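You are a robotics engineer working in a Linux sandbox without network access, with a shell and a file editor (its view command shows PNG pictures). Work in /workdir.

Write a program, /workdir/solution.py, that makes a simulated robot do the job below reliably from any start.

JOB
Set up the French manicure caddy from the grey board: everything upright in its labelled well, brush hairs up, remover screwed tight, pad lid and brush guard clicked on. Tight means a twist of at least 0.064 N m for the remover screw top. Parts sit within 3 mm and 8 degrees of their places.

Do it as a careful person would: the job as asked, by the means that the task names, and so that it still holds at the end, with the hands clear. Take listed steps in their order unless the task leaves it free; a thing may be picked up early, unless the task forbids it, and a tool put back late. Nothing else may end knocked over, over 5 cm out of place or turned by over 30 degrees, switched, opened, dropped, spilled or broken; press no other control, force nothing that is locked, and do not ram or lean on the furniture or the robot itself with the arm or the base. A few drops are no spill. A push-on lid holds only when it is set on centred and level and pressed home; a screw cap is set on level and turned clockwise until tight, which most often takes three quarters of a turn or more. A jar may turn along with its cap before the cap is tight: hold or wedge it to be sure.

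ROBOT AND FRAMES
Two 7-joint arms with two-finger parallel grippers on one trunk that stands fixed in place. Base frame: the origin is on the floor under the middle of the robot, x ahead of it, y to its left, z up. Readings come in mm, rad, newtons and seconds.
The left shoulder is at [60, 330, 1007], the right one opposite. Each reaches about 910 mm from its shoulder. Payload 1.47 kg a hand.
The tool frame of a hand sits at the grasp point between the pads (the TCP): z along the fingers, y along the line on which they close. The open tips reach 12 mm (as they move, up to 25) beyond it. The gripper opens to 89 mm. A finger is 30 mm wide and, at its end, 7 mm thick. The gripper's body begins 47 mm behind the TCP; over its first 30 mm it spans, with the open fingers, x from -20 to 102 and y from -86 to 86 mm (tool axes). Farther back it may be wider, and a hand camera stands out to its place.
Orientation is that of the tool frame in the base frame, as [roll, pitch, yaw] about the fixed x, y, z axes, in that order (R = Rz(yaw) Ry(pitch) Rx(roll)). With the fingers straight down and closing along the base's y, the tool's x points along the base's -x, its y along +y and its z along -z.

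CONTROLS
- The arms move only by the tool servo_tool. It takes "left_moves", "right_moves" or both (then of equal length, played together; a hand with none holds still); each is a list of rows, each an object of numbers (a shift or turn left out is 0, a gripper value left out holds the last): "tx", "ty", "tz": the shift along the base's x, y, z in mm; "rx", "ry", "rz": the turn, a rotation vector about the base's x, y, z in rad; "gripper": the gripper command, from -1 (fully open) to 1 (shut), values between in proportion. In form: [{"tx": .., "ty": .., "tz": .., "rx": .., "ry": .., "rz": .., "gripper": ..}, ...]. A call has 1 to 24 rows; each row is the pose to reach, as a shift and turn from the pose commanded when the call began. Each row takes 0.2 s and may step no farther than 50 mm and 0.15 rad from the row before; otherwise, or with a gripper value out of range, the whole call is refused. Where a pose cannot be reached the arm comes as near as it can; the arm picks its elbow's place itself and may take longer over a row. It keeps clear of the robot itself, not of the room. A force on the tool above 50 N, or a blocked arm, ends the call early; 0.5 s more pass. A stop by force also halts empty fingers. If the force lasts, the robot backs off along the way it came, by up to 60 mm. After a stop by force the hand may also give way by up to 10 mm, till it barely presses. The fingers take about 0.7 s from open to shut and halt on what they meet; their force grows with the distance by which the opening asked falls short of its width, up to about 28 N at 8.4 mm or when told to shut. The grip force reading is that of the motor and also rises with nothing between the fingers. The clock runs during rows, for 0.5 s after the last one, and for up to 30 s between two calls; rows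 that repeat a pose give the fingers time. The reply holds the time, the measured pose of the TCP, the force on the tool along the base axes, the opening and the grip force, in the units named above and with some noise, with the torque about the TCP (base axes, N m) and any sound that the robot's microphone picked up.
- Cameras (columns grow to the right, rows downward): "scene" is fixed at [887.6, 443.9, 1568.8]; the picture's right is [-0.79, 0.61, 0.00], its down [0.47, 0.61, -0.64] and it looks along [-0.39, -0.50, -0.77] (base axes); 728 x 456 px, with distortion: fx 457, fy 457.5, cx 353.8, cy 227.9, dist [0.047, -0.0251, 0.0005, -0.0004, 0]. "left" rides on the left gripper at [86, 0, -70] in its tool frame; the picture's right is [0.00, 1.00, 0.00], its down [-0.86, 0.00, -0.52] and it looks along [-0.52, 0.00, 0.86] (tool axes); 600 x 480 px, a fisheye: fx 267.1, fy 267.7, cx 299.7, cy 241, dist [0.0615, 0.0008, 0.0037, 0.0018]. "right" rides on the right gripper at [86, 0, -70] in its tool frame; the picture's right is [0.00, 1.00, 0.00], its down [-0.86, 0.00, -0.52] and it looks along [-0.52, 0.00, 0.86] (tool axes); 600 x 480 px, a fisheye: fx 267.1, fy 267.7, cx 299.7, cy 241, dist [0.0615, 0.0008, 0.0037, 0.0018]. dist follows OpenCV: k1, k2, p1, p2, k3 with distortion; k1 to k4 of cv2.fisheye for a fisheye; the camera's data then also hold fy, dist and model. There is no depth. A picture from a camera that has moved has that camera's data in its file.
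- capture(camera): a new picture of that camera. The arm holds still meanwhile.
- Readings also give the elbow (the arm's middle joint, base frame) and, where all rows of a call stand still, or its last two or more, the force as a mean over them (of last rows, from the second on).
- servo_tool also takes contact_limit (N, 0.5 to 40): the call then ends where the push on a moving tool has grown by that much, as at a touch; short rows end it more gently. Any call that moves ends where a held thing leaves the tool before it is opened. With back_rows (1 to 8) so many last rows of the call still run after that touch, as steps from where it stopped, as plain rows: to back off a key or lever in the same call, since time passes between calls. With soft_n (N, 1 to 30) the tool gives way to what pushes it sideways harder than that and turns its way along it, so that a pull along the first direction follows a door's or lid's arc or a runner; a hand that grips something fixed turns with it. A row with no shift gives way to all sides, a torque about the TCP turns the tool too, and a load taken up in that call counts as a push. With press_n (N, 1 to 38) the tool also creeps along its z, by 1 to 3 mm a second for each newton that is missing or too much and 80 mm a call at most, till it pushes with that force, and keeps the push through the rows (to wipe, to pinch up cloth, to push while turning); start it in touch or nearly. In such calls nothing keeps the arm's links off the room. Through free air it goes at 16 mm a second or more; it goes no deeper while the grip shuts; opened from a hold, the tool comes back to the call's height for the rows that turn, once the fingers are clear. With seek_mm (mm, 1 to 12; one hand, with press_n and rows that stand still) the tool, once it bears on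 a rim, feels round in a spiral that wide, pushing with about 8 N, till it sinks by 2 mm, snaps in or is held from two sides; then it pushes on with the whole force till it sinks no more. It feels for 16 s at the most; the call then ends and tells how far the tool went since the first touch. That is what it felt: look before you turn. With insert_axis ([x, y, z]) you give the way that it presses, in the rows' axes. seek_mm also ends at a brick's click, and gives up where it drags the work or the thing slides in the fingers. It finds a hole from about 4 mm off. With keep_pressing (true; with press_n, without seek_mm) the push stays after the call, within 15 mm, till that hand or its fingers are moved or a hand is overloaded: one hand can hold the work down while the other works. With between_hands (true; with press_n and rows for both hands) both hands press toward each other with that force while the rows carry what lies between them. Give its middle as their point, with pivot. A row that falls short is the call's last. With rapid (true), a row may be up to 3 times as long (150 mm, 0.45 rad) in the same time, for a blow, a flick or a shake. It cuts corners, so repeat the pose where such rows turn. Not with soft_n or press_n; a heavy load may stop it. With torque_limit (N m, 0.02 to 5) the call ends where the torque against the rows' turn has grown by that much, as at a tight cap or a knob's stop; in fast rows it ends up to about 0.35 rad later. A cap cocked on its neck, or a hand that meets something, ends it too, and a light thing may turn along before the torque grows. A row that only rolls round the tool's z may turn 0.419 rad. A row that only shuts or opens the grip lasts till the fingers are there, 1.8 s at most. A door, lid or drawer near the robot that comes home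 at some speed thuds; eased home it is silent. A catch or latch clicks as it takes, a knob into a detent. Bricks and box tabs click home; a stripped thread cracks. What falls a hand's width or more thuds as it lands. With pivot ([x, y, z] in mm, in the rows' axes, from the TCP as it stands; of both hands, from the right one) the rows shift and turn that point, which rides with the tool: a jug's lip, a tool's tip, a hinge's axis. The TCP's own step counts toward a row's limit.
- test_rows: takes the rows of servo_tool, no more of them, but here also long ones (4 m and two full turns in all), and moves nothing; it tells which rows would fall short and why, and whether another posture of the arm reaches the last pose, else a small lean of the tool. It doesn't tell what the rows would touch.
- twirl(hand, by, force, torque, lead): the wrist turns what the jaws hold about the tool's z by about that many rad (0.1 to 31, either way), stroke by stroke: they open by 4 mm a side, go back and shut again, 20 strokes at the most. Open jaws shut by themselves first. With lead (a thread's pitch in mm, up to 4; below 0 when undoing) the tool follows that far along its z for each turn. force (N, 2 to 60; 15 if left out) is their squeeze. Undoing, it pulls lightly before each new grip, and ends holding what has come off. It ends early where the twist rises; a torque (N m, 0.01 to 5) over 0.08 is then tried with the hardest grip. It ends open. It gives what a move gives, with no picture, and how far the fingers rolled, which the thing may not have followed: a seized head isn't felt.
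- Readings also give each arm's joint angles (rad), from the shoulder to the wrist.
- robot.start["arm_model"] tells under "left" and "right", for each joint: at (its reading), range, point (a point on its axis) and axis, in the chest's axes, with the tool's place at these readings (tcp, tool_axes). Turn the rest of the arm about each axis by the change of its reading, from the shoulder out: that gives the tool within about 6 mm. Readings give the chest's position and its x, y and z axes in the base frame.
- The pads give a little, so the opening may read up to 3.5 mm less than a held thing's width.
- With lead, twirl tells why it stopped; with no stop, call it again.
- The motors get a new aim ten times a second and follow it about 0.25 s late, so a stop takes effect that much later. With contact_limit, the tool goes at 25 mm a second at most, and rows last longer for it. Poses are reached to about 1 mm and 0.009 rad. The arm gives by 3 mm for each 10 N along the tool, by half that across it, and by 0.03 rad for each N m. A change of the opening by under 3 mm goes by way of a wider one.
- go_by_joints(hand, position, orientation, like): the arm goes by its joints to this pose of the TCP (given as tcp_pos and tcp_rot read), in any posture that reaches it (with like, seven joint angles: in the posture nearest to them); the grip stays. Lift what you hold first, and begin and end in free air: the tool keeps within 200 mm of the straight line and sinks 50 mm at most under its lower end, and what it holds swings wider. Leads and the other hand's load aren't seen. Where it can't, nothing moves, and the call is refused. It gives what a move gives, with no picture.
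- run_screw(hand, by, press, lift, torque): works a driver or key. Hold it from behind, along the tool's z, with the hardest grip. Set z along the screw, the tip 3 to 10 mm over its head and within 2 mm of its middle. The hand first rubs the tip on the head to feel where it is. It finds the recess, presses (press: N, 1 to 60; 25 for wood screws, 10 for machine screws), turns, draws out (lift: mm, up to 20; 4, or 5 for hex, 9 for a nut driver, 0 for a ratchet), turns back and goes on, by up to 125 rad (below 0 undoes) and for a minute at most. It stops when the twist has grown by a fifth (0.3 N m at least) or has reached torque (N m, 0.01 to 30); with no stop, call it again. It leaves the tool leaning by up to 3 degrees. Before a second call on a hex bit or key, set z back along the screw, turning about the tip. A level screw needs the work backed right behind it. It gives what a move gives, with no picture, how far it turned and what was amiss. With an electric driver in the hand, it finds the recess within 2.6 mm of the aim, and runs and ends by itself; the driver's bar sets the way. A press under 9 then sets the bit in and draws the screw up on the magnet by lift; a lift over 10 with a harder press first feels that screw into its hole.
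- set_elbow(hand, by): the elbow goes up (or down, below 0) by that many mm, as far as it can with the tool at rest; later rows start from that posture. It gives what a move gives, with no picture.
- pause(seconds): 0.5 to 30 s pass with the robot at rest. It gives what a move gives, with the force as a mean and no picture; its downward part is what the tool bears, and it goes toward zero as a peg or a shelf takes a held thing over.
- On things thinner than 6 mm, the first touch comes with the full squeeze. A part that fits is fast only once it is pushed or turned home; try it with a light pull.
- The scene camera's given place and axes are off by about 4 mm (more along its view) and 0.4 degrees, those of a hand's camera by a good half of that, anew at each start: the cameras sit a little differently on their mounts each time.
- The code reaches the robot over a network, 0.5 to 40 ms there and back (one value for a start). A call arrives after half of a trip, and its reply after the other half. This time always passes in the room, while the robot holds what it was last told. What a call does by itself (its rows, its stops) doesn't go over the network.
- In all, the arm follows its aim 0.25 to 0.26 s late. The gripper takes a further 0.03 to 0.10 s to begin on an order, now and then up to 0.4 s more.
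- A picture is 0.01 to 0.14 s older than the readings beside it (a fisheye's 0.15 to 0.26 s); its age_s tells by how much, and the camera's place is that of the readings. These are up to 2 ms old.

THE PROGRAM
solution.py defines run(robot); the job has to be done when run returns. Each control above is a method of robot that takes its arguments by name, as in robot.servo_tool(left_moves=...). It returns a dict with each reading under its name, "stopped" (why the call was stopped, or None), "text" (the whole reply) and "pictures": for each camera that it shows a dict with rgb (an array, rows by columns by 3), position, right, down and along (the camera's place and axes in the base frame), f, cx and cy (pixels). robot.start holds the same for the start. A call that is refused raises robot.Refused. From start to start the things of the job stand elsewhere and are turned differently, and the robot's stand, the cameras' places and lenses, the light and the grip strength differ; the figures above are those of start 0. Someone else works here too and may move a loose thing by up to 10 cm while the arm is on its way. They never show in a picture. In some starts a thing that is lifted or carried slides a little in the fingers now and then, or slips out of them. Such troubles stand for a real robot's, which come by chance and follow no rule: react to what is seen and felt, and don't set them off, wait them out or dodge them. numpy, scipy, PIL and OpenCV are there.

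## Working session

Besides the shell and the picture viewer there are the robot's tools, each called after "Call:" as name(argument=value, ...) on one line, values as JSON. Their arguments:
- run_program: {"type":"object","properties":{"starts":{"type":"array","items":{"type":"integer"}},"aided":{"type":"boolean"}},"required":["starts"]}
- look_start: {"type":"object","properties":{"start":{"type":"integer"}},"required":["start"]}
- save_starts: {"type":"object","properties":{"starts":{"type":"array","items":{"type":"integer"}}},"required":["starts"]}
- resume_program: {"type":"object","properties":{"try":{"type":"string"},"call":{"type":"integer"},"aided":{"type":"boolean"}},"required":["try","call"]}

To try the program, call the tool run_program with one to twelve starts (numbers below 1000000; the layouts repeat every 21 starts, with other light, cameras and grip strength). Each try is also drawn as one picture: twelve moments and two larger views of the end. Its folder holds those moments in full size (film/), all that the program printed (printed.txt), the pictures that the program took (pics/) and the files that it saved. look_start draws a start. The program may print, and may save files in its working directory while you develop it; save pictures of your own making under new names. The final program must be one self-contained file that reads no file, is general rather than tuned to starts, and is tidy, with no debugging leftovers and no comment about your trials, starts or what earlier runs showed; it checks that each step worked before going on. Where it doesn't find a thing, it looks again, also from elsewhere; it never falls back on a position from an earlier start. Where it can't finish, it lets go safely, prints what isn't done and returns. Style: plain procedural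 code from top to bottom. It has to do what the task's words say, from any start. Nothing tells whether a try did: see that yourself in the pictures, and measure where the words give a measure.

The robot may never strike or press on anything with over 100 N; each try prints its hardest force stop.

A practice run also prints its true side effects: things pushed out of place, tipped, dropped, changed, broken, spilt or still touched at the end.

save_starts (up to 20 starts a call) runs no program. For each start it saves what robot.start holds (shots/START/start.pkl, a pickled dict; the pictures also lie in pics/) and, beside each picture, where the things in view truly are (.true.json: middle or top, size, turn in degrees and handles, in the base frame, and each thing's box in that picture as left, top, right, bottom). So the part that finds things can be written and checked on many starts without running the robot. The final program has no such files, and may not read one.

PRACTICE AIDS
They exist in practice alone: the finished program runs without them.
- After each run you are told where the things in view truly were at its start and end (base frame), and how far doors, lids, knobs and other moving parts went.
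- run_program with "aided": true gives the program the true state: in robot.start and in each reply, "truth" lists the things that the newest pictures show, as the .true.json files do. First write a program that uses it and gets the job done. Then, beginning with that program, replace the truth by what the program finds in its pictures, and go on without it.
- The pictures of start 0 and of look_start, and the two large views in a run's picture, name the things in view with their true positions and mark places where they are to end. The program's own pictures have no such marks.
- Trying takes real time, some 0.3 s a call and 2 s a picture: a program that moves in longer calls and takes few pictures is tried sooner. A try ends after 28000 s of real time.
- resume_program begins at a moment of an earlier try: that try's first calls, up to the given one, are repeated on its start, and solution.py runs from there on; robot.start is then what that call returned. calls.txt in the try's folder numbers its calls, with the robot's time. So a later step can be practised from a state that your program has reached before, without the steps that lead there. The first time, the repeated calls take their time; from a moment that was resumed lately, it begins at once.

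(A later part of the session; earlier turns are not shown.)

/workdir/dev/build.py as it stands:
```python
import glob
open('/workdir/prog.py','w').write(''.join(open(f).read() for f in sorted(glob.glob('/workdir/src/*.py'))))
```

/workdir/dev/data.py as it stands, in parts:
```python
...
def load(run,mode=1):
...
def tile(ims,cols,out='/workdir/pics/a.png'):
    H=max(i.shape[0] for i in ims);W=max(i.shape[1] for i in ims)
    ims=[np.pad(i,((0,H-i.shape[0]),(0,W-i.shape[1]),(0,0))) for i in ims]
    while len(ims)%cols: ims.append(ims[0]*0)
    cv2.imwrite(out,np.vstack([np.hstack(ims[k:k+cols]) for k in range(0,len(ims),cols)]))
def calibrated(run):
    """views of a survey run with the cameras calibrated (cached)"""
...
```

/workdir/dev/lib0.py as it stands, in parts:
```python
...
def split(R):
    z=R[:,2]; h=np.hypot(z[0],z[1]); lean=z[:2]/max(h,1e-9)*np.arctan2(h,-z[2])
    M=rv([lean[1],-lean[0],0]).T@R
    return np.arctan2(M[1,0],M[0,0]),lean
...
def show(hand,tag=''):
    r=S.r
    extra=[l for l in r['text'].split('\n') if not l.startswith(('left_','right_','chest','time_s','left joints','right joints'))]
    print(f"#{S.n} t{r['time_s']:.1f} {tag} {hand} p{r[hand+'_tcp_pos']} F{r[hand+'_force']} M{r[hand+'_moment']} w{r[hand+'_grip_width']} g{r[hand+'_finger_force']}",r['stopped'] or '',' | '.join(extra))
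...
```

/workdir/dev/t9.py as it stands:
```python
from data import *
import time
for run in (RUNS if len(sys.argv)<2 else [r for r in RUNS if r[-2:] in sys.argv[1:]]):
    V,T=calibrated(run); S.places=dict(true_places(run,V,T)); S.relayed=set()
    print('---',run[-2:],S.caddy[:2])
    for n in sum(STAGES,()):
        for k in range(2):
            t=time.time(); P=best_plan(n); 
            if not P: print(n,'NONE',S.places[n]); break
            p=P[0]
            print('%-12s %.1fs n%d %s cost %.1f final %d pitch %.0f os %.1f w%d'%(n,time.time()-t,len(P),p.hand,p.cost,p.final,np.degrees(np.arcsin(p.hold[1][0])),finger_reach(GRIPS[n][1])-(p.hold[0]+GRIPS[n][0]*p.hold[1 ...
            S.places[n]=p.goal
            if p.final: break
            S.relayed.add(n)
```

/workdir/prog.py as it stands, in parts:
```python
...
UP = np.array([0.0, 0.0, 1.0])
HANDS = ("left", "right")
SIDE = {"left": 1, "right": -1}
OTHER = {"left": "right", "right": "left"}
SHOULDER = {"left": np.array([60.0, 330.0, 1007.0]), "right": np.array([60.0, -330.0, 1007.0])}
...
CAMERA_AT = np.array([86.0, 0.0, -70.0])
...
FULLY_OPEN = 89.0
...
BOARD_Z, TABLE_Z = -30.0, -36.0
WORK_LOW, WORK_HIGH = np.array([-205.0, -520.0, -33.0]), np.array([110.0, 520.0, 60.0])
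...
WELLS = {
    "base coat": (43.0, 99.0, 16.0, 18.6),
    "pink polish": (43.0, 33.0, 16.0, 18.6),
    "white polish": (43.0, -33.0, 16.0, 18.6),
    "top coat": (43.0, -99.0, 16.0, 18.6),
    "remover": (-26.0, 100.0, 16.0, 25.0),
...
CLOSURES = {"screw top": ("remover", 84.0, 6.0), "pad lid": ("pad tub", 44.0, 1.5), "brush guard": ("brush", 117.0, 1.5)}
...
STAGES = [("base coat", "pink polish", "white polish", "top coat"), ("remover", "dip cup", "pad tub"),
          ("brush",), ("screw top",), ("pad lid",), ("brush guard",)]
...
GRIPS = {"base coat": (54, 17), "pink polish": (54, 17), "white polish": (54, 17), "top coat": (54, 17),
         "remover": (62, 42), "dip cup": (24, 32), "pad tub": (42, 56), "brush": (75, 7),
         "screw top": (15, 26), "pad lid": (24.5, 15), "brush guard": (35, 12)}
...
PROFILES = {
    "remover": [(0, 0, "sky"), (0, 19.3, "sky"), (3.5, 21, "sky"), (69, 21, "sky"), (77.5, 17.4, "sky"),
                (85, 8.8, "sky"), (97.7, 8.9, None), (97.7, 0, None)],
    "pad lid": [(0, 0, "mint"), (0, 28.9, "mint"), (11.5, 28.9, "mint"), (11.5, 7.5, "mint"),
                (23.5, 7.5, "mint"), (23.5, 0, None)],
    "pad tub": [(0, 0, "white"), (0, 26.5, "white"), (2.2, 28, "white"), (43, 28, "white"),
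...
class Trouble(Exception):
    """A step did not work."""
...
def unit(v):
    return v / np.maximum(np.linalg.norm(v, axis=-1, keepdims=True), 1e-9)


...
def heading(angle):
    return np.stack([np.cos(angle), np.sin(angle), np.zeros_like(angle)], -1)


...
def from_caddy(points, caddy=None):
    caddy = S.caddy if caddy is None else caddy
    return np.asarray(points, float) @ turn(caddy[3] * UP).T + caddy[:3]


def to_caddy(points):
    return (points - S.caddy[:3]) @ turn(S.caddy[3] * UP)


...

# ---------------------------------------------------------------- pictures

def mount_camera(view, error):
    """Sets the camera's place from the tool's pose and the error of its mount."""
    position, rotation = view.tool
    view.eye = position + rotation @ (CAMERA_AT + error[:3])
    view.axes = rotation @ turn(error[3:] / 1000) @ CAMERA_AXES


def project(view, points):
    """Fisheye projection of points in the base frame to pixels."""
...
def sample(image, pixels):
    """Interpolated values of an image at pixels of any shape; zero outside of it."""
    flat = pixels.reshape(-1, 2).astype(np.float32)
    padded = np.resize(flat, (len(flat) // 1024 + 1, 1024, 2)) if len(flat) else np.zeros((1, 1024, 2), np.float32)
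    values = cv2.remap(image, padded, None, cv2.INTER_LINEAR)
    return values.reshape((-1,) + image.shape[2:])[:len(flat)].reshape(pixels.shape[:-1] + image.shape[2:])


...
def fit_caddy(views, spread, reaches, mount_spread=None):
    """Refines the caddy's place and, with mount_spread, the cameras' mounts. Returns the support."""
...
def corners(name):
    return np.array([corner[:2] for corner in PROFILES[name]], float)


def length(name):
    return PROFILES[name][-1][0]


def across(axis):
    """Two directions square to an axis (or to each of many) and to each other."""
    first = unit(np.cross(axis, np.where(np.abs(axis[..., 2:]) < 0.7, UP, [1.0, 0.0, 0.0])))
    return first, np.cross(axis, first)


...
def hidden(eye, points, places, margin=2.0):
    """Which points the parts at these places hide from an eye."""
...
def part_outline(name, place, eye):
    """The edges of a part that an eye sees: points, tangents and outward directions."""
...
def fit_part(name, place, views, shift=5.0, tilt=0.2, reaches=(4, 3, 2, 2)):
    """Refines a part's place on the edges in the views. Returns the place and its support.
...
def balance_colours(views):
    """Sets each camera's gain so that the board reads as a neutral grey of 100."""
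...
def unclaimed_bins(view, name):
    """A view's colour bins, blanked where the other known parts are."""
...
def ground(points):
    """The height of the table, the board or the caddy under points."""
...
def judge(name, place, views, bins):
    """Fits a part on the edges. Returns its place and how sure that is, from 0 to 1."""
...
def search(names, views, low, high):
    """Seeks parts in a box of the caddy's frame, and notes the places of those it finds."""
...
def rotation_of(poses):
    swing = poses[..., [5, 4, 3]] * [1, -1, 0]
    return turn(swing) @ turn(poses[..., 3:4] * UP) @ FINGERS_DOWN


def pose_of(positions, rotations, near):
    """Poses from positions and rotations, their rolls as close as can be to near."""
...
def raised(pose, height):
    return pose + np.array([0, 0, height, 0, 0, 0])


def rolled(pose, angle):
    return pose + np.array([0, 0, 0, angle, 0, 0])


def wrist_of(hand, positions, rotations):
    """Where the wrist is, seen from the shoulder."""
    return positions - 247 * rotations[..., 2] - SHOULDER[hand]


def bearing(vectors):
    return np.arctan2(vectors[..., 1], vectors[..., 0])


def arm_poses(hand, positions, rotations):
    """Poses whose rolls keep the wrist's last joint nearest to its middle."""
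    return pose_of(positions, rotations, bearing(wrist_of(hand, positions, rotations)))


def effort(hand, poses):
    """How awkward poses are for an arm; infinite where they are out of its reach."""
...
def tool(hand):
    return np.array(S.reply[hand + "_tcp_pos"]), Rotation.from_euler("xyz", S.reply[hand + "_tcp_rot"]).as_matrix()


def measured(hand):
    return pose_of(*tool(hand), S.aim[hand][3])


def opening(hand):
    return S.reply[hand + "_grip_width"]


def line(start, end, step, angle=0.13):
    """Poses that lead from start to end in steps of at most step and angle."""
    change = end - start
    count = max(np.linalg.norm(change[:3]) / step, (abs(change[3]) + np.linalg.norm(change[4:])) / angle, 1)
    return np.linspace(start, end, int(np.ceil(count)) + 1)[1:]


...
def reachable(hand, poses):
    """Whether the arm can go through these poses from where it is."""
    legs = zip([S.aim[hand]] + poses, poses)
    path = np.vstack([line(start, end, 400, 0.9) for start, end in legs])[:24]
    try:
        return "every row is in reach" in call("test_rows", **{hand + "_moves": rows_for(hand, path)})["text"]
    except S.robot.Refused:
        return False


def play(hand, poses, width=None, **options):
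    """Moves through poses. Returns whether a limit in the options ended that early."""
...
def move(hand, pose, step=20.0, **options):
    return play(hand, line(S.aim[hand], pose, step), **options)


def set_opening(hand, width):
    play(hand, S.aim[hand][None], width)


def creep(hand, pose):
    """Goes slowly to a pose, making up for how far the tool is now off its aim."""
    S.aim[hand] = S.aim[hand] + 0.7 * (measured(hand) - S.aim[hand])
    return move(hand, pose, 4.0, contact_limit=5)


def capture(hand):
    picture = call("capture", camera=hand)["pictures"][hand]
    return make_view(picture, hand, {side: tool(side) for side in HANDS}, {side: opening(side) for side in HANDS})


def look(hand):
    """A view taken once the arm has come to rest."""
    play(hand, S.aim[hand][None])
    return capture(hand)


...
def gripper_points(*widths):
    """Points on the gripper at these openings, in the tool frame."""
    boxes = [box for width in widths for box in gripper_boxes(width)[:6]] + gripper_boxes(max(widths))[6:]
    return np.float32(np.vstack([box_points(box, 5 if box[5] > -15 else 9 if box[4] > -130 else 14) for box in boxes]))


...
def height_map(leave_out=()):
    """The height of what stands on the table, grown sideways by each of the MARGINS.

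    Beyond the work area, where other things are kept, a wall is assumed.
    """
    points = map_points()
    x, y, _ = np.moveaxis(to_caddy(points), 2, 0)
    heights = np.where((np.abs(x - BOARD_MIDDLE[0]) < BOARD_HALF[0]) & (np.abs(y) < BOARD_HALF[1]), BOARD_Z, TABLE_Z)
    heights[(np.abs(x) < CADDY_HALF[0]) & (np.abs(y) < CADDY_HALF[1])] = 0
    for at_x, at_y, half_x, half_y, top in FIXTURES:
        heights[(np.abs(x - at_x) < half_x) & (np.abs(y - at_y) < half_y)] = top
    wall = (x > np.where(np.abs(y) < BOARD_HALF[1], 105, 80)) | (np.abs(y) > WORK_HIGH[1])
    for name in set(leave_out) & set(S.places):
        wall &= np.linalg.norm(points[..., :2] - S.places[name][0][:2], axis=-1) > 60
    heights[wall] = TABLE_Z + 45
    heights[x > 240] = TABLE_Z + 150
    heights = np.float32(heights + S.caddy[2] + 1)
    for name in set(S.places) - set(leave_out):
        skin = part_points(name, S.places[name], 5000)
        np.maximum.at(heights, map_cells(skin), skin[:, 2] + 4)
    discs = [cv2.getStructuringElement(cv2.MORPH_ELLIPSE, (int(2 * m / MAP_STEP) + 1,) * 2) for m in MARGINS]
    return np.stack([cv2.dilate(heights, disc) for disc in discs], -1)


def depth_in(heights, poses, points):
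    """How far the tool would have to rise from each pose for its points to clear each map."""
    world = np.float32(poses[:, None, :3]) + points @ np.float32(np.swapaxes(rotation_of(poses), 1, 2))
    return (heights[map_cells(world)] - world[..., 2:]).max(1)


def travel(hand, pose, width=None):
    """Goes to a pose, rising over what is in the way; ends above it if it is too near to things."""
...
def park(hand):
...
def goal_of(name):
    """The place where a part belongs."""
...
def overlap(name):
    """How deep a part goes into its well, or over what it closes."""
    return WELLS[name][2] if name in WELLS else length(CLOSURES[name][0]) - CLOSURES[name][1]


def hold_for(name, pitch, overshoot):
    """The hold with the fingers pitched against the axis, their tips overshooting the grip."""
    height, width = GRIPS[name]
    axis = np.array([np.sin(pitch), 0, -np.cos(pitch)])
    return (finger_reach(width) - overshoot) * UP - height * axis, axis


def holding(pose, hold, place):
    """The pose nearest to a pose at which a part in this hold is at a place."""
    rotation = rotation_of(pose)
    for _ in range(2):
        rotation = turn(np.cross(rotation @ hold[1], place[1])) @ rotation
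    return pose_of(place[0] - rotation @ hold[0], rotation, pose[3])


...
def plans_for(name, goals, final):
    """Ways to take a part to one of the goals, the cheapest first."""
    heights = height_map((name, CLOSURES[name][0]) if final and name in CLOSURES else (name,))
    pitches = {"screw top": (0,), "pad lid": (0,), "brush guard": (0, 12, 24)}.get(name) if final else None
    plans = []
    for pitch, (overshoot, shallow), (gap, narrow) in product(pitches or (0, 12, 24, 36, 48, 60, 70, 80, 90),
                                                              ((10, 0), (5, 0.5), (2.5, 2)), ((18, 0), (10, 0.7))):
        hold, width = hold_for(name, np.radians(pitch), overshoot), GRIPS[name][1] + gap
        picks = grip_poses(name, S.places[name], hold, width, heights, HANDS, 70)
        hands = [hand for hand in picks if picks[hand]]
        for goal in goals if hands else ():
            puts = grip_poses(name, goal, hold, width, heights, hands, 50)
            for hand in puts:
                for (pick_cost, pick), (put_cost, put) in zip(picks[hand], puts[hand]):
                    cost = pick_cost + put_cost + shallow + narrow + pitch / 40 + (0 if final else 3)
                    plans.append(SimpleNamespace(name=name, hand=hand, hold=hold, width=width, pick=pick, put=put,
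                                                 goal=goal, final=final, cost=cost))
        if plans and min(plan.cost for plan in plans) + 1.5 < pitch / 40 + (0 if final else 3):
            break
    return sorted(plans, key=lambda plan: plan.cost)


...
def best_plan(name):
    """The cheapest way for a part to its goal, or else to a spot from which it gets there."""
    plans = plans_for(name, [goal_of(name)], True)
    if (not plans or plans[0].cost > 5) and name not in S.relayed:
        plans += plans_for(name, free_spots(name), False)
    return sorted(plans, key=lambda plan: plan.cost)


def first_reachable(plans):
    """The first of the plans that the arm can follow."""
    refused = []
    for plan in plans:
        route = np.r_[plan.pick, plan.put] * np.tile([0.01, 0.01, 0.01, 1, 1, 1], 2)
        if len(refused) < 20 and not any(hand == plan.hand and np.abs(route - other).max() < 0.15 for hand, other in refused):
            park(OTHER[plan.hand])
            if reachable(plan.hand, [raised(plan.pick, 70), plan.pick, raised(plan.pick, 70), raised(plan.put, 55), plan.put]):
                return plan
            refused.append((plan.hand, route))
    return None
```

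```bash
cd /workdir; python3 - <<'EOF'
s=open('src/60_move.py').read()
a=s.index("    wall = (x > np.where"); b=s.index("    heights[x > 240]")
s=s[:a]+'''    beyond = np.maximum(x - 80, np.abs(y) - WORK_HIGH[1])
    for name in set(leave_out) & set(S.places):
        middle = to_caddy(middle_of(name))
        if max(middle[0] - 80, abs(middle[1]) - WORK_HIGH[1]) > -20:
            beyond[np.hypot(x - middle[0], y - middle[1]) < 60] = 0
    heights[beyond > 0] = TABLE_Z + 15
    heights[beyond > 25] = TABLE_Z + 45
'''+s[b:]
open('src/60_move.py','w').write(s)
s=open('src/40_parts.py').read()
s=s.replace('''def across(axis):''','''def middle_of(name):
    foot, axis = S.places[name]
    return foot + axis * length(name) / 2


def across(axis):''',1)
open('src/40_parts.py','w').write(s)
s=open('src/70_plan.py').read()
s=s.replace('''        hold, width = hold_for(''','''        basic = shallow + narrow + pitch / 40 + (0 if final else 3)
        if len(plans) > 14 and basic > min(plan.cost for plan in plans) + 0.3:
            continue
        hold, width = hold_for(''')
s=s.replace('''                    cost = pick_cost + put_cost + shallow + narrow + pitch / 40 + (0 if final else 3)
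''','').replace("final=final, cost=cost))","final=final, cost=basic + pick_cost + put_cost))")
a=s.index("        if plans and min(plan.cost"); b=s.index("    return sorted(plans",a)
s=s[:a]+s[b:]
open('src/70_plan.py','w').write(s)
EOF
cat > src/80_look.py <<'EOF'


# ---------------------------------------------------------------- looking

def camera_pose(hand, eye, roll, tilt):
    """The pose that puts a hand's camera at an eye, with the fingers tilted toward the camera's side.

    Near the body the tilt is lessened, and far away the eye is drawn in.
    """
    for _ in range(40):
        pose = np.r_[0, 0, 0, roll, tilt * heading(roll)[:2]]
        pose[:3] = eye - rotation_of(pose) @ CAMERA_AT
        if effort(hand, pose[None])[0] < 1.2:
            break
        if wrist_of(hand, pose[:3], rotation_of(pose))[0] < 170:
            tilt -= 0.05
        else:
            eye = eye - 8 * unit((eye - SHOULDER[hand]) * [1, 1, 0])
    return pose


def find_caddy():
    """Finds the caddy from high above. Returns the views that show it."""
    for x, y in ((470, 200), (400, 120), (560, 280)):
        views = []
        for hand in HANDS:
            move(hand, camera_pose(hand, np.array([x, y * SIDE[hand], 1150]), 0.0, 0.55), 45)
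            views.append(look(hand))
        caddy, match = max(map(spot_caddy, views), key=lambda result: result[1])
        if match > 0.5:
            S.caddy = caddy
            if fit_caddy(views, np.array([10, 10, 20, 0.1]), (8, 8, 6, 3)) > 0.3:
                return views
            S.caddy = None
    raise Trouble("the caddy was not found")


def caddy_views(hand):
    """Views of the caddy with the hand turned in many ways, from which its camera is calibrated."""
    away = bearing(S.caddy - np.r_[SHOULDER[hand], 0])
    views = []
    for offset, roll, tilt in (((-70, 0, 234), away / 2, 0.545), ((-150, 0, 214), away, 0.95)):
        travel(hand, camera_pose(hand, from_caddy(offset), roll, tilt))
        views.append(look(hand))
    for roll in away + np.array([-1.5, 0, 1.5]) * SIDE[hand]:
        travel(hand, camera_pose(hand, from_caddy([0, 0, 190]) + 86 * heading(roll), roll, 0.0))
        views.append(look(hand))
    return views


def side_views(hand, again=False):
    """Views that cover a hand's half of the work area; again, they are taken from elsewhere."""
    eyes = [(20, 150, 0.15), (20, 290, 0.15), (20, 430, 0.15), (-150, 400, 0.545), (-150, 260, 0.545), (-150, 120, 0.545)]
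    if again:
        eyes = [(90, 40, 0.3), (90, 210, 0.3), (90, 370, 0.3), (-40, 520, 0.4), (-70, 340, 0.4), (-70, 190, 0.4),
                (-200, 40, 0.545), (-50, 20, 0.545)]
    views = []
    for x, y, tilt in eyes:
        travel(hand, camera_pose(hand, from_caddy([x, y * SIDE[hand], 224]), 0.0, tilt), FULLY_OPEN)
        views.append(look(hand))
    park(hand)
    return views


def first_survey():
    """Finds the caddy, calibrates the cameras on it and finds the parts."""
    views, sides = find_caddy(), []
    park("left")
    for hand in HANDS[::-1]:
        views += caddy_views(hand)
        sides += side_views(hand)
    views += sides
    if fit_caddy(views, np.array([5, 5, 5, 0.05]), (8, 6, 3, 2, 2), np.array([0.5, 0.5, 0.5, 1, 1, 1])) < 0.5:
        raise Trouble("the caddy could not be measured")
    for view in views:
        mount_camera(view, S.mount[view.hand])
    balance_colours(views[2:])
    search(list(PROFILES), sides, WORK_LOW, WORK_HIGH)


def seek(names, near):
    """Looks for lost parts, first on the side where they were last seen, then everywhere."""
    first = "left" if to_caddy(near)[1] > 0 else "right"
    views = []
    for hand, again in ((first, False), (OTHER[first], False), (first, True), (OTHER[first], True)):
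        names = [name for name in names if name not in S.places or S.sure[name] < 0.45]
        if names:
            views += side_views(hand, again)
            search(names, views, WORK_LOW - again * np.array([0, 90, 0]), WORK_HIGH + again * np.array([130, 90, 40]))


def visible(name, view):
    """The share of a part's outline that a view shows."""
    points = part_outline(name, S.places[name], view.eye)[0]
    others = {other: place for other, place in S.places.items() if other != name}
    return np.mean((sample(view.free, project(view, points)) > 0.99) & ~hidden(view.eye, points, others))


def examine(name, place, views):
    """Fits a part near a place. Returns the fitted place and how sure that is."""
    return judge(name, place, views, [unclaimed_bins(view, name) for view in views])


def check_neighbours(view):
    """Forgets the loose parts that a view should show and does not."""
    gone = [name for name in S.places
            if not is_home(name) and np.linalg.norm(middle_of(name) - view.eye) < 260 and visible(name, view) > 0.5
            and examine(name, S.places[name], [view])[1] < 0.2]
    for name in gone:
        S.last_seen = S.places.pop(name)[0]
    if gone:
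        raise Trouble(f"not where it was: {', '.join(gone)}")


def refit(name, views):
    """Refines a part's place. One that stands on level ground is taken as upright."""
    place = fit_part(name, S.places[name], views)[0]
    under = ground(place[0] + corners(name)[1, 1] * heading(np.arange(8) * np.pi / 4))
    if place[1][2] > 0.996 and np.ptp(under) < 1 and abs(under[0] - place[0][2]) < 3 and name != "brush":
        place = fit_part(name, (np.r_[place[0][:2], under[0]], UP), views, np.array([4, 4, 0.1]), 0.001, (3, 2))[0]
    S.places[name] = place


def watch(hand, target, holder):
    """Brings a hand to where its camera sees a point across the other hand's camera.

    Returns whether such a place was found.
    """
    ways = heading(np.arange(24) * np.pi / 12)
    sights = unit(ways[:, None] + np.array([0.5, 0.9])[:, None] * UP).reshape(-1, 3)
    others = {name: place for name, place in S.places.items() if name != S.load.name}
    position, rotation = tool(holder)
    body = cKDTree(position + gripper_points(round(opening(holder))) @ rotation.T)
    rim = target + (corners(S.load.name)[1, 1] + 1) * ways[::3] + 3 * UP
    poses, costs = [], []
    for sight, distance in product(sights, (190, 240)):
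        eye = target + distance * sight
        covered = hidden(eye, rim, others, 0.5).mean() + (body.query(np.linspace(target + 30 * sight, eye, 20))[0].min() < 8)
        tried = np.array([np.r_[0, 0, 0, roll, -lean * unit(sight[:2])]
                          for roll in np.arange(12) * np.pi / 6 for lean in (0.1, 0.4, 0.7, 1.0)])
        rotations = rotation_of(tried)
        tried = arm_poses(hand, eye - rotations @ CAMERA_AT, rotations)
        off_centre = np.arccos(np.clip(rotations @ [-0.26, 0, 0.965] @ -sight, -1, 1))
        squint = abs(unit(sight[:2]) @ unit(np.cross(rotation[:, 1], UP))[:2])
        poses.append(tried)
        costs.append(effort(hand, tried) + (off_centre / 0.55) ** 4 + 4 * covered + 4 * (squint - 0.4) ** 2
                     + distance / 150 + sight[2])
    poses, costs = np.vstack(poses), np.concatenate(costs)
    heights, points, tests = height_map()[..., -1:], gripper_points(20), 0
    for pose in poses[np.argsort(costs)[:min(300, (costs < 9).sum())]]:
        apart = body.query(pose[:3] + points[::5] @ rotation_of(pose).T, distance_upper_bound=45)[0].min() > 40
        if apart and depth_in(heights, pose[None], points)[0, 0] < -15 and tests < 12:
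            tests += 1
            if reachable(hand, [raised(pose, 40), pose]):
                travel(hand, pose, 20)
                move(hand, pose)
                return True
    return False


def joint_views(hands):
    """A view from each of these hands, brought into line with the others by the caddy in it."""
    views = [capture(hand) for hand in hands]
    fit_caddy(views, np.array([1, 1, 0.5, 0.003]), (3, 2))
    caddy = S.caddy
    for view in views:
        fit_caddy([view], np.array([0.5, 0.5, 0.3, 0.0001]), (2,))
        view.eye, S.caddy = view.eye - (S.caddy - caddy)[:3], caddy
    return views
EOF
cat > src/90_job.py <<'EOF'


# ---------------------------------------------------------------- handling parts

def carried(hand):
    """Where the part in a hand is."""
    position, rotation = tool(hand)
    return position + rotation @ S.load.hold[0], rotation @ S.load.hold[1]


def in_hand(hand, place):
    """The hold of a part at a place, given that the fingers centre it between them."""
    position, rotation = tool(hand)
    return (place[0] - position) @ rotation * [1, 0, 1], unit(place[1] @ rotation * [1, 0, 1])


def is_at(name, goal, within=2.5):
    foot, axis = S.places[name]
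    return np.linalg.norm(foot - goal[0]) < within and axis @ goal[1] > np.cos(0.11)


def is_home(name):
    if name in CLOSURES:
        return name in S.fastened and name in S.places
    return name in S.places and is_at(name, goal_of(name))


def check_grip(hand, name):
    if not -4.5 < opening(hand) - GRIPS[name][1] < 3.5:
        raise Trouble(f"the fingers did not hold the {name}")


def pick_up(plan):
    """Looks at a part from two sides, then grips it."""
    name, hand = plan.name, plan.hand
    expected = middle_of(name)
    above = raised(plan.pick, 50)
    aside = min((rolled(above, angle) for angle in (1.1, -1.1)), key=lambda pose: effort(hand, pose[None])[0])
    views = []
    for pose in (aside, above):
        travel(hand, pose, plan.width)
        views.append(look(hand))
        check_neighbours(views[-1])
    refit(name, views)
    if np.linalg.norm(middle_of(name) - expected) > 4:
        raise Trouble(f"the {name} is a little off where it was")
    pose = holding(plan.pick, plan.hold, S.places[name])
    touched = move(hand, raised(pose, 45)) or creep(hand, raised(pose, 22)) or creep(hand, pose)
    if touched:
        if S.aim[hand][2] - pose[2] > 4:
            raise Trouble(f"the fingers met something over the {name}")
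        move(hand, raised(S.aim[hand], 1.5))
    set_opening(hand, 0)
    S.load = SimpleNamespace(name=name, hand=hand, hold=in_hand(hand, S.places[name]), width=plan.width)
    check_grip(hand, name)


def measure_hold(hands):
    """Measures how the part sits in the fingers of the first of the hands that look."""
    name, hand = S.load.name, hands[0]
    foot, axis = S.places[name] = carried(hand)
    views = joint_views(hands)
    fits = [fit_part(name, (foot - slid * UP, axis), views, np.array([4, 4, 6]), 0.12) for slid in (0, 5, 10, 15)]
    place, support = max(fits, key=lambda fit: fit[1])
    if support > 0.3:
        S.places[name] = place
        position, rotation = tool(hand)
        S.load.hold = (place[0] - position) @ rotation, place[1] @ rotation
    if name in CLOSURES:
        refit(CLOSURES[name][0], views)
    return views


def height_left(hand, goal):
    return (carried(hand)[0] - goal[0]) @ goal[1]


def lower(hand, goal, depth):
    """Lowers the held part to a goal, through a fit of some depth, until it touches."""
    for height in (depth + 9, depth + 3, -4):
        if creep(hand, holding(S.aim[hand], S.load.hold, (goal[0] + height * goal[1], goal[1]))):
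            break


def fit_in(plan, hands):
    """Sets the held part into its well, or onto what it closes."""
    name, hand = plan.name, plan.hand
    seat = CLOSURES[name][2] if name in CLOSURES else 0
    for attempt in range(3):
        move(hand, holding(S.aim[hand], S.load.hold, (goal_of(name)[0] + (overlap(name) + 16) * UP, UP)), 8, contact_limit=5)
        play(hand, S.aim[hand][None])
        check_grip(hand, name)
        measure_hold(hands)
        goal = goal_of(name)
        lower(hand, goal, overlap(name))
        if height_left(hand, goal) > seat + 3.5 and (attempt or name not in ("brush", "brush guard")):
            play(hand, np.tile(S.aim[hand], (2, 1)), press_n=5, seek_mm=3, insert_axis=[0, 0, -1])
            creep(hand, raised(S.aim[hand], -max(height_left(hand, goal), 0) - 3))
        if height_left(hand, goal) < seat + 3.5:
            return
    raise Trouble(f"the {name} did not go in")


def click_on(hand, name):
    """Presses the held lid or guard home."""
    S.snapped = False
    for force in (9, 5, 5):
        move(hand, raised(S.aim[hand], -12), 0.8, contact_limit=force)
        if S.snapped:
            return
    raise Trouble(f"the {name} did not click")


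def screw_tight(hand):
    """Turns the held top clockwise, stroke by stroke, pressing the bottle down against turning along."""
    away = bearing(wrist_of(hand, *tool(hand)))
    centre = S.aim[hand][:2].copy()
    turned = 0.0
    for force in (11, 11, 11, 13, 15, 17):
        start = S.aim[hand]
        tight = False
        while S.aim[hand][3] > away - 2.3 and not tight:
            end = rolled(S.aim[hand], max(-2.4, away - 2.4 - S.aim[hand][3]))
            tight = play(hand, line(S.aim[hand], end, 5, 0.3), press_n=force, torque_limit=0.1)
        turned += start[3] - S.aim[hand][3]
        print(f"stroke turned {turned:.1f} tight {tight} left {height_left(hand, goal_of('screw top')):.1f}")
        if tight and turned > 9:
            return
        height = S.aim[hand][2]
        move(hand, raised(S.aim[hand], 0.7 * force))
        set_opening(hand, S.load.width)
        S.aim[hand] = measured(hand)
        move(hand, np.r_[centre, height, away + 2.3, 0, 0])
        set_opening(hand, 0)
        check_grip(hand, "screw top")
    raise Trouble("the screw top did not get tight")


def let_go():
    """Takes the push off the held part, opens the fingers and lifts them clear of it."""
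    name, hand, width = S.load.name, S.load.hand, S.load.width
    S.places[name] = carried(hand)
    push = S.reply[hand + "_force"][2]
    if push > 3:
        move(hand, raised(S.aim[hand], 0.3 * (push - 2)))
    set_opening(hand, width)
    S.load = None
    move(hand, raised(S.aim[hand], 20), 7)
    move(hand, raised(S.aim[hand], 35))


def carry_out(plan):
    """Takes a part to its goal, fastens it there if it is a closure, and checks the result."""
    name, hand = plan.name, plan.hand
    pick_up(plan)
    move(hand, raised(S.aim[hand], 12), 4)
    check_grip(hand, name)
    pose = holding(plan.put, S.load.hold, plan.goal)
    travel(hand, raised(pose, 22 + (overlap(name) if plan.final else 0)))
    check_grip(hand, name)
    S.places[name] = carried(hand)
    target = plan.goal[0] + (8 + (overlap(name) if plan.final else 0)) * UP
    hands = [hand] + [OTHER[hand]] * watch(OTHER[hand], target, hand)
    if plan.final:
        fit_in(plan, hands)
        if name == "screw top":
            screw_tight(hand)
        elif name in CLOSURES:
            click_on(hand, name)
    else:
        measure_hold(hands)
        lower(hand, plan.goal, 0)
        S.relayed.add(name)
    let_go()
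    goal = S.places[name] = goal_of(name) if plan.final else plan.goal
    play(hand, S.aim[hand][None])
    views = [capture(side) for side in hands]
    S.places[name], sure = examine(name, goal, views)
    print(f"{name}: sure {sure:.2f}, off {np.round(S.places[name][0] - goal[0], 1)}, tilt {np.degrees(np.arccos(min(1, S.places[name][1] @ goal[1]))):.1f}")
    park(OTHER[hand])
    if sure < 0.25:
        S.last_seen = S.places.pop(name)[0]
        raise Trouble(f"the {name} is not where it was put")
    refit(name, views)
    if plan.final and name in CLOSURES and is_at(name, goal, 3):
        S.fastened.add(name)


def recover():
    """After a step that failed, sets down what is still held and takes both arms out of the way."""
    if S.load:
        name, hand = S.load.name, S.load.hand
        S.last_seen = carried(hand)[0]
        if opening(hand) > GRIPS[name][1] - 4.5:
            move(hand, raised(S.aim[hand], S.caddy[2] + TABLE_Z - S.last_seen[2]), 4, contact_limit=4)
            let_go()
        S.places.pop(name, None)
        S.load = None
    for hand in sorted(HANDS, key=lambda side: -S.aim[side][2]):
        move(hand, raised(S.aim[hand], 20))
        park(hand)


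# ---------------------------------------------------------------- the job

def next_plan():
    """The next thing to do: the easiest of the first stage that has something that can be done."""
    for stage in STAGES:
        names = [name for name in stage if name in S.places and not is_home(name) and S.tries[name] < 6
                 and (name in WELLS or is_home(CLOSURES[name][0]))]
        plans = []
        for name in names:
            plans += best_plan(name)
            if plans and min(plan.cost for plan in plans) < 1.5:
                break
        plan = first_reachable(sorted(plans, key=lambda plan: plan.cost))
        if plan:
            return plan
    return None


def work():
    searches = dict.fromkeys(PROFILES, 0)
    while True:
        try:
            lost = [name for name in PROFILES if name not in S.places and searches[name] < 2]
            if lost:
                seek(lost, S.last_seen)
                searches.update({name: 0 if name in S.places else searches[name] + 1 for name in lost})
            plan = next_plan()
            if plan is None:
                return
            S.tries[plan.name] += 1
            print(f"{plan.name}: {plan.hand} hand, {'to its place' if plan.final else 'to a free spot'}")
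            carry_out(plan)
        except Trouble as trouble:
            print(trouble)
            recover()


def run(robot):
    S.robot, S.reply, S.caddy, S.load, S.snapped = robot, dict(robot.start), None, None, False
    S.mount = {hand: np.zeros(6) for hand in HANDS}
    S.places, S.sure, S.gain, S.aim, S.fastened, S.relayed = {}, {}, {}, {}, set(), set()
    S.tries, S.last_seen = dict.fromkeys(PROFILES, 0), np.zeros(3)
    for hand in HANDS:
        roll = bearing(wrist_of(hand, *tool(hand))) + SIDE[hand] * S.reply[hand + "_joint angles"][6]
        S.aim[hand] = pose_of(*tool(hand), roll)
    for hand in HANDS:
        park(hand)
    first_survey()
    work()
    for hand in HANDS:
        park(hand)
    left = [name for name in PROFILES if not is_home(name)]
    print("Not done: " + ", ".join(left) if left else "The caddy is set up.")
EOF
cat > dev/wrap.py <<'EOF'
"""Development wrapper: runs prog with logging."""
import sys,time,pickle,os,traceback,inspect,shutil,importlib.util
os.environ['OMP_NUM_THREADS']='1'; os.environ['OPENBLAS_NUM_THREADS']='1'
import numpy as np, cv2
cv2.setNumThreads(1)
np.set_printoptions(suppress=True,precision=2,linewidth=200)
def run(robot,patch=None):
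    shutil.copy('/workdir/prog.py','prog_used.py')
    spec=importlib.util.spec_from_file_location('prog','prog_used.py'); P=importlib.util.module_from_spec(spec); spec.loader.exec_module(P)
    S=P.S; log=open('log.txt','w',buffering=1); meta=[]; N=[0]; t0=time.time()
    def stack(): return '>'.join(f.name for f in traceback.extract_stack() if f.filename.endswith('prog_used.py') and f.name not in('run','work','call','play'))
    call0=P.call
    def call(control,**k):
        N[0]+=1
        r=call0(control,**k); R=S.reply
        if control=='capture':
            meta.append(dict(n=N[0],hand=k['camera'],where=stack(),tools={h:P.tool(h) for h in P.HANDS},widths={h:P.opening(h) for h in P.HANDS},
              caddy=S.caddy,mount=dict(S.mount),gain=dict(S.gain),places=dict(S.places),load=S.load and dict(vars(S.load)),truth=r.get('truth'),pic={a:b for a,b in r['pictures'][k['camera']].items() if a!='rgb'}))
            pickle.dump(meta,open('meta.pkl','wb'))
            print('#%d capture %s %s'%(N[0],k['camera'],stack()),file=log)
        elif control=='test_rows':
            if 'every row' not in r['text']: print('#%d test %s'%(N[0],r['text'][:260].replace('\n',' ')),file=log)
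        else:
            h='left' if 'left_moves' in k or k.get('hand')=='left' else 'right'; rows=k.get(h+'_moves',[])
            extra=[l for l in r['text'].split('\n') if not l.startswith(('left_','right_','chest','time_s','left joints','right joints'))]
            print('#%d t%.0f %s %s n%d p%s F%s Mz%.2f w%.1f %s %s'%(N[0],R['time_s'],h[0],stack(),len(rows),R[h+'_tcp_pos'],R[h+'_force'],R[h+'_moment'][2],R[h+'_grip_width'],{a:b for a,b in k.items() if 'moves' not in a} or '',' | '.join(extra)[:300]),file=log)
        return r
    P.call=call
    def say(*a):
        print(*a,file=log)
    P.print=say
    def traced(name,fmt):
        f=getattr(P,name)
        def g(*a,**k):
            r=f(*a,**k)
            try: say('   ',name,fmt(r,*a))
            except Exception as e: say('   ',name,'?',e)
            return r
        setattr(P,name,g)
    traced('first_reachable',lambda r,pl: r and '%s %s cost %.1f (best %.1f) pitch %.0f w%d pick %s put %s'%(r.name,r.hand,r.cost,pl[0].cost,np.degrees(np.arctan2(r.hold[1][0],-r.hold[1][2])),r.width,r.pick,r.put))
    traced('search',lambda r,names,*a: '; '.join('%s %.2f'%(n,S.sure[n])+(' %s %s'%(P.middle_of(n).round(),S.places[n][1]) if n in S.places and len(names)<4 else '') for n in names))
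    traced('measure_hold',lambda r,hands: '%s %s %s caddy %s'%(hands,*S.load.hold,S.caddy))
    traced('in_hand',lambda r,*a:'%s %s'%r)
    traced('lower',lambda r,hand,goal,d:'off %s'%(P.carried(hand)[0]-goal[0]))
    traced('examine',lambda r,n,pl,v:'%s %.2f moved %.1f'%(n,r[1],np.linalg.norm(r[0][0]-pl[0])))
    traced('watch',lambda r,h,*a:'%s %s'%(r,S.aim[h]))
    if patch: patch(P)
    try: P.run(robot)
    except Exception: traceback.print_exc(file=log); print(traceback.format_exc()[-600:])
    say('real %.0f cpu %.0f robot %.0f'%(time.time()-t0,time.process_time(),S.reply['time_s']))
    print(''.join(open('log.txt').readlines()[-2:]))
EOF
cat > solution.py <<'EOF'
import sys; sys.path.insert(0,'/workdir/dev')
from wrap import run
EOF
OMP_NUM_THREADS=1 python3 dev/t9.py 29 23
```

```text
--- 23 [547.08  49.94]
base coat    0.4s n25 left cost 0.0 final 1 pitch 0 os 10.0 w35 [404. 111.] [-0.52  0.    0.01] [590. 149.] [-0.35  0.    0.  ]
pink polish  0.3s n20 left cost 0.0 final 1 pitch 0 os 10.0 w35 [546. 435.] [0.17 0.   0.  ] [590.  83.] [-0.35  0.    0.  ]
white polish 0.4s n20 left cost 0.0 final 1 pitch 0 os 10.0 w35 [512. 313.] [-0.  0.  0.] [590.  17.] [-0.52  0.    0.  ]
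top coat     1.6s n10 left cost 3.0 final 1 pitch 70 os 5.0 w35 [515. 458.] [ 1.64  0.02 -0.36] [572. -43.] [-0.35  1.15 -0.42]
remover      0.4s n30 right cost 0.0 final 1 pitch 0 os 10.0 w60 [ 541. -132.] [0.35 0.   0.  ] [521. 150.] [0.87 0.   0.  ]
dip cup      0.3s n20 left cost 0.0 final 1 pitch 0 os 10.0 w50 [594. 232.] [-1.05  0.    0.  ] [521.  83.] [-0.87  0.    0.  ]
pad tub      0.4s n25 right cost 0.0 final 1 pitch 0 os 10.0 w74 [ 427. -301.] [-0.  0.  0.] [523. -43.] [0.52 0.   0.  ]
brush        2.2s n34 left cost 2.4 final 1 pitch 80 os 10.0 w25 [419. 244.] [-1.57 -0.    0.18] [509.  32.] [-0.52  1.21 -0.7 ]
screw top    0.2s n15 right cost 0.3 final 1 pitch 0 os 10.0 w44 [ 515. -303.] [ 1.4  -0.01 -0.  ] [521. 150.] [0.87 0.   0.  ]
pad lid      0.2s n20 right cost 0.0 final 1 pitch 0 os 10.0 w33 [407.  40.] [0.87 0.02 0.01] [523. -43.] [0.7 0.  0. ]
brush guard  0.3s n20 left cost 0.0 final 1 pitch 0 os 10.0 w30 [585. 318.] [ 0.   -0.01  0.  ] [521.  25.] [-0.52  0.    0.  ]
--- 29 [497.06  99.8 ]
base coat    0.4s n20 left cost 0.0 final 1 pitch 0 os 10.0 w35 [532. 466.] [0.35 0.01 0.  ] [540. 199.] [-0.35  0.    0.  ]
pink polish  0.4s n20 left cost 0.0 final 1 pitch 0 os 10.0 w35 [547. 379.] [ 0.17 -0.   -0.  ] [540. 133.] [-0.35  0.    0.  ]
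white polish 0.3s n30 left cost 0.0 final 1 pitch 0 os 10.0 w35 [331. 295.] [-0.17  0.    0.  ] [540.  67.] [-0.52  0.    0.  ]
top coat     0.4s n20 left cost 0.0 final 1 pitch 0 os 10.0 w35 [389. 417.] [0.17 0.   0.  ] [540.   1.] [-0.52  0.    0.  ]
remover      1.6s n15 right cost 2.7 final 1 pitch 80 os 5.0 w60 [ 540. -318.] [-1.52  0.17  0.18] [459. 186.] [0.87 0.9  1.07]
dip cup      0.3s n30 right cost 0.0 final 1 pitch 0 os 10.0 w50 [382. -85.] [ 0.7  -0.01 -0.  ] [471. 133.] [0.87 0.   0.  ]
pad tub      0.3s n30 right cost 0.1 final 1 pitch 0 os 10.0 w74 [ 410. -245.] [ 0.7  -0.    0.13] [473.   7.] [0.7 0.  0. ]
brush        2.2s n31 left cost 2.8 final 1 pitch 90 os 10.0 w25 [367. 296.] [-1.57  0.17  0.01] [458.  82.] [-0.52  1.36 -0.79]
screw top    0.2s n20 left cost 0.0 final 1 pitch 0 os 10.0 w44 [313. 229.] [-0.17  0.26 -0.  ] [471. 200.] [-0.35  0.    0.  ]
pad lid      0.1s n20 right cost 0.0 final 1 pitch 0 os 10.0 w33 [ 366. -156.] [ 0.52 -0.01 -0.  ] [473.   7.] [0.7 0.  0. ]
brush guard  0.3s n25 left cost 0.0 final 1 pitch 0 os 10.0 w30 [423. 285.] [-0.17  0.    0.01] [471.  75.] [-0.52  0.    0.  ]
```

Call:
run_program(starts=[23,26], aided=true)

```text
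start 23: the program ran to its end; ended at 800 s after 624 calls; force stops 0; side effects: none; picture: runs/012_start23/film.png
truly, at the start (base frame, mm): new white polish middle [512.0, 313.0, 800.0], turned -138.0 degrees; new top coat middle [517.0, 432.0, 774.0], turned 4.0 degrees; new base coat middle [404.0, 111.0, 800.0], turned 95.0 degrees; new pink polish middle [546.0, 435.0, 794.0], turned -166.0 degrees; new remover middle [541.0, -132.0, 815.0], turned 175.0 degrees; dip cup middle [594.0, 232.0, 779.0], turned 20.0 degrees; pad tub middle [427.0, -301.0, 786.0], turned 74.0 degrees; filbert brush middle [420.0, 245.0, 781.0], turned 2.0 degrees; remover screw top middle [514.0, -303.0, 769.0], turned 99.0 degrees; pad tub lid middle [407.0, 41.0, 779.0], turned 156.0 degrees; brush guard middle [584.0, 318.0, 789.0], turned 77.0 degrees; grey work board middle [500.0, 50.0, 771.0], turned -90.0 degrees; caddy block middle [547.0, 50.0, 781.0], turned -90.0 degrees; emery board middle [652.0, -380.0, 766.0], turned -89.0 degrees; buffer block middle [708.0, -335.0, 776.0], turned -88.0 degrees; emery board middle [677.0, -383.0, 766.0], turned -91.0 degrees
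truly, at the end (base frame, mm): new white polish middle [590.0, 18.0, 814.0], turned -166.0 degrees; new top coat middle [591.0, -49.0, 814.0], turned -166.0 degrees; new base coat middle [590.0, 149.0, 814.0], turned 107.0 degrees; new pink polish middle [590.0, 82.0, 814.0], turned 154.0 degrees; new remover middle [521.0, 149.0, 829.0], turned -155.0 degrees; dip cup middle [521.0, 83.0, 800.0], turned 28.0 degrees; pad tub middle [523.0, -43.0, 806.0], turned 104.0 degrees; filbert brush middle [521.0, 25.0, 848.0], turned -16.0 degrees; remover screw top middle [514.0, -303.0, 769.0], turned 99.0 degrees; pad tub lid middle [523.0, -43.0, 837.0], turned 146.0 degrees; brush guard middle [521.0, 24.0, 912.0], turned 46.0 degrees; emery board middle [652.0, -380.0, 766.0], turned -89.0 degrees; emery board middle [677.0, -383.0, 766.0], turned -91.0 degrees; sanding bit middle [675.0, 505.0, 771.0], turned to -0.0 degrees (shut 0.0, open 360.0); practice nail with the green peg middle [695.0, 363.0, 784.0], turned -97.0 degrees
truly, parts that move: right table drawer slides from 0 (shut) to 300 (open) mm: 0 at the start, 0 to 0 on the way, 0 at the end; left table drawer slides from 0 (shut) to 300 (open) mm: 0 at the start, 0 to 0 on the way, 0 at the end; sanding bit turns from 0 (shut) to 360 (open) degrees: -0 at the start, -0 to -0 on the way, -0 at the end; clean-up brush bristles turns from -65 (shut) to 65 (open) degrees: 0 at the start, 0 to 0 on the way, 0 at the end; electric nail file switch turns from -12 (shut) to 12 (open) degrees: -12 at the start, -12 to -12 on the way, -12 at the end
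Not done: pad lid, screw top, brush guard
real 1470 cpu 97 robot 789

start 26: the program ran to its end; ended at 1140 s after 841 calls; force stops 0; side effects: none; picture: runs/012_start26/film.png
truly, at the start (base frame, mm): new white polish middle [655.0, 428.0, 774.0], turned 178.0 degrees; new top coat middle [733.0, 303.0, 800.0], turned 98.0 degrees; new base coat middle [536.0, 254.0, 800.0], turned -92.0 degrees; new pink polish middle [614.0, 270.0, 800.0], turned -79.0 degrees; new remover middle [589.0, -190.0, 815.0], turned -86.0 degrees; dip cup middle [522.0, 14.0, 777.0], turned -26.0 degrees; pad tub middle [554.0, -314.0, 786.0], turned -100.0 degrees; filbert brush middle [569.0, 245.0, 781.0], turned 2.0 degrees; remover screw top middle [522.0, 122.0, 773.0], turned -171.0 degrees; pad tub lid middle [573.0, -105.0, 778.0], turned 31.0 degrees; brush guard middle [607.0, 188.0, 789.0], turned -79.0 degrees; grey work board middle [650.0, 50.0, 771.0], turned -90.0 degrees; caddy block middle [697.0, 50.0, 781.0], turned -90.0 degrees
truly, at the end (base frame, mm): new white polish middle [740.0, 17.0, 814.0], turned 136.0 degrees; new top coat middle [740.0, -49.0, 814.0], turned 74.0 degrees; new base coat middle [741.0, 148.0, 814.0], turned -89.0 degrees; new pink polish middle [740.0, 83.0, 814.0], turned -93.0 degrees; new remover middle [672.0, 150.0, 829.0], turned -74.0 degrees; dip cup middle [672.0, 83.0, 800.0], turned -75.0 degrees; pad tub middle [674.0, -43.0, 806.0], turned -70.0 degrees; filbert brush middle [671.0, 25.0, 848.0], turned -20.0 degrees; remover screw top middle [672.0, 150.0, 873.0], turned 147.0 degrees; pad tub lid middle [674.0, -43.0, 837.0], turned 48.0 degrees; brush guard middle [671.0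, 25.0, 912.0], turned -108.0 degrees
truly, parts that move: clean-up brush bristles turns from -65 (shut) to 65 (open) degrees: 0 at the start, 0 to 0 on the way, 0 at the end; right table drawer slides from 0 (shut) to 300 (open) mm: 0 at the start, 0 to 0 on the way, 0 at the end; sanding bit turns from 0 (shut) to 360 (open) degrees: -0 at the start, -0 to -0 on the way, -0 at the end; electric nail file switch turns from -12 (shut) to 12 (open) degrees: -12 at the start, -12 to -12 on the way, -12 at the end
Not done: pad lid, screw top, brush guard
real 1984 cpu 149 robot 1140
```

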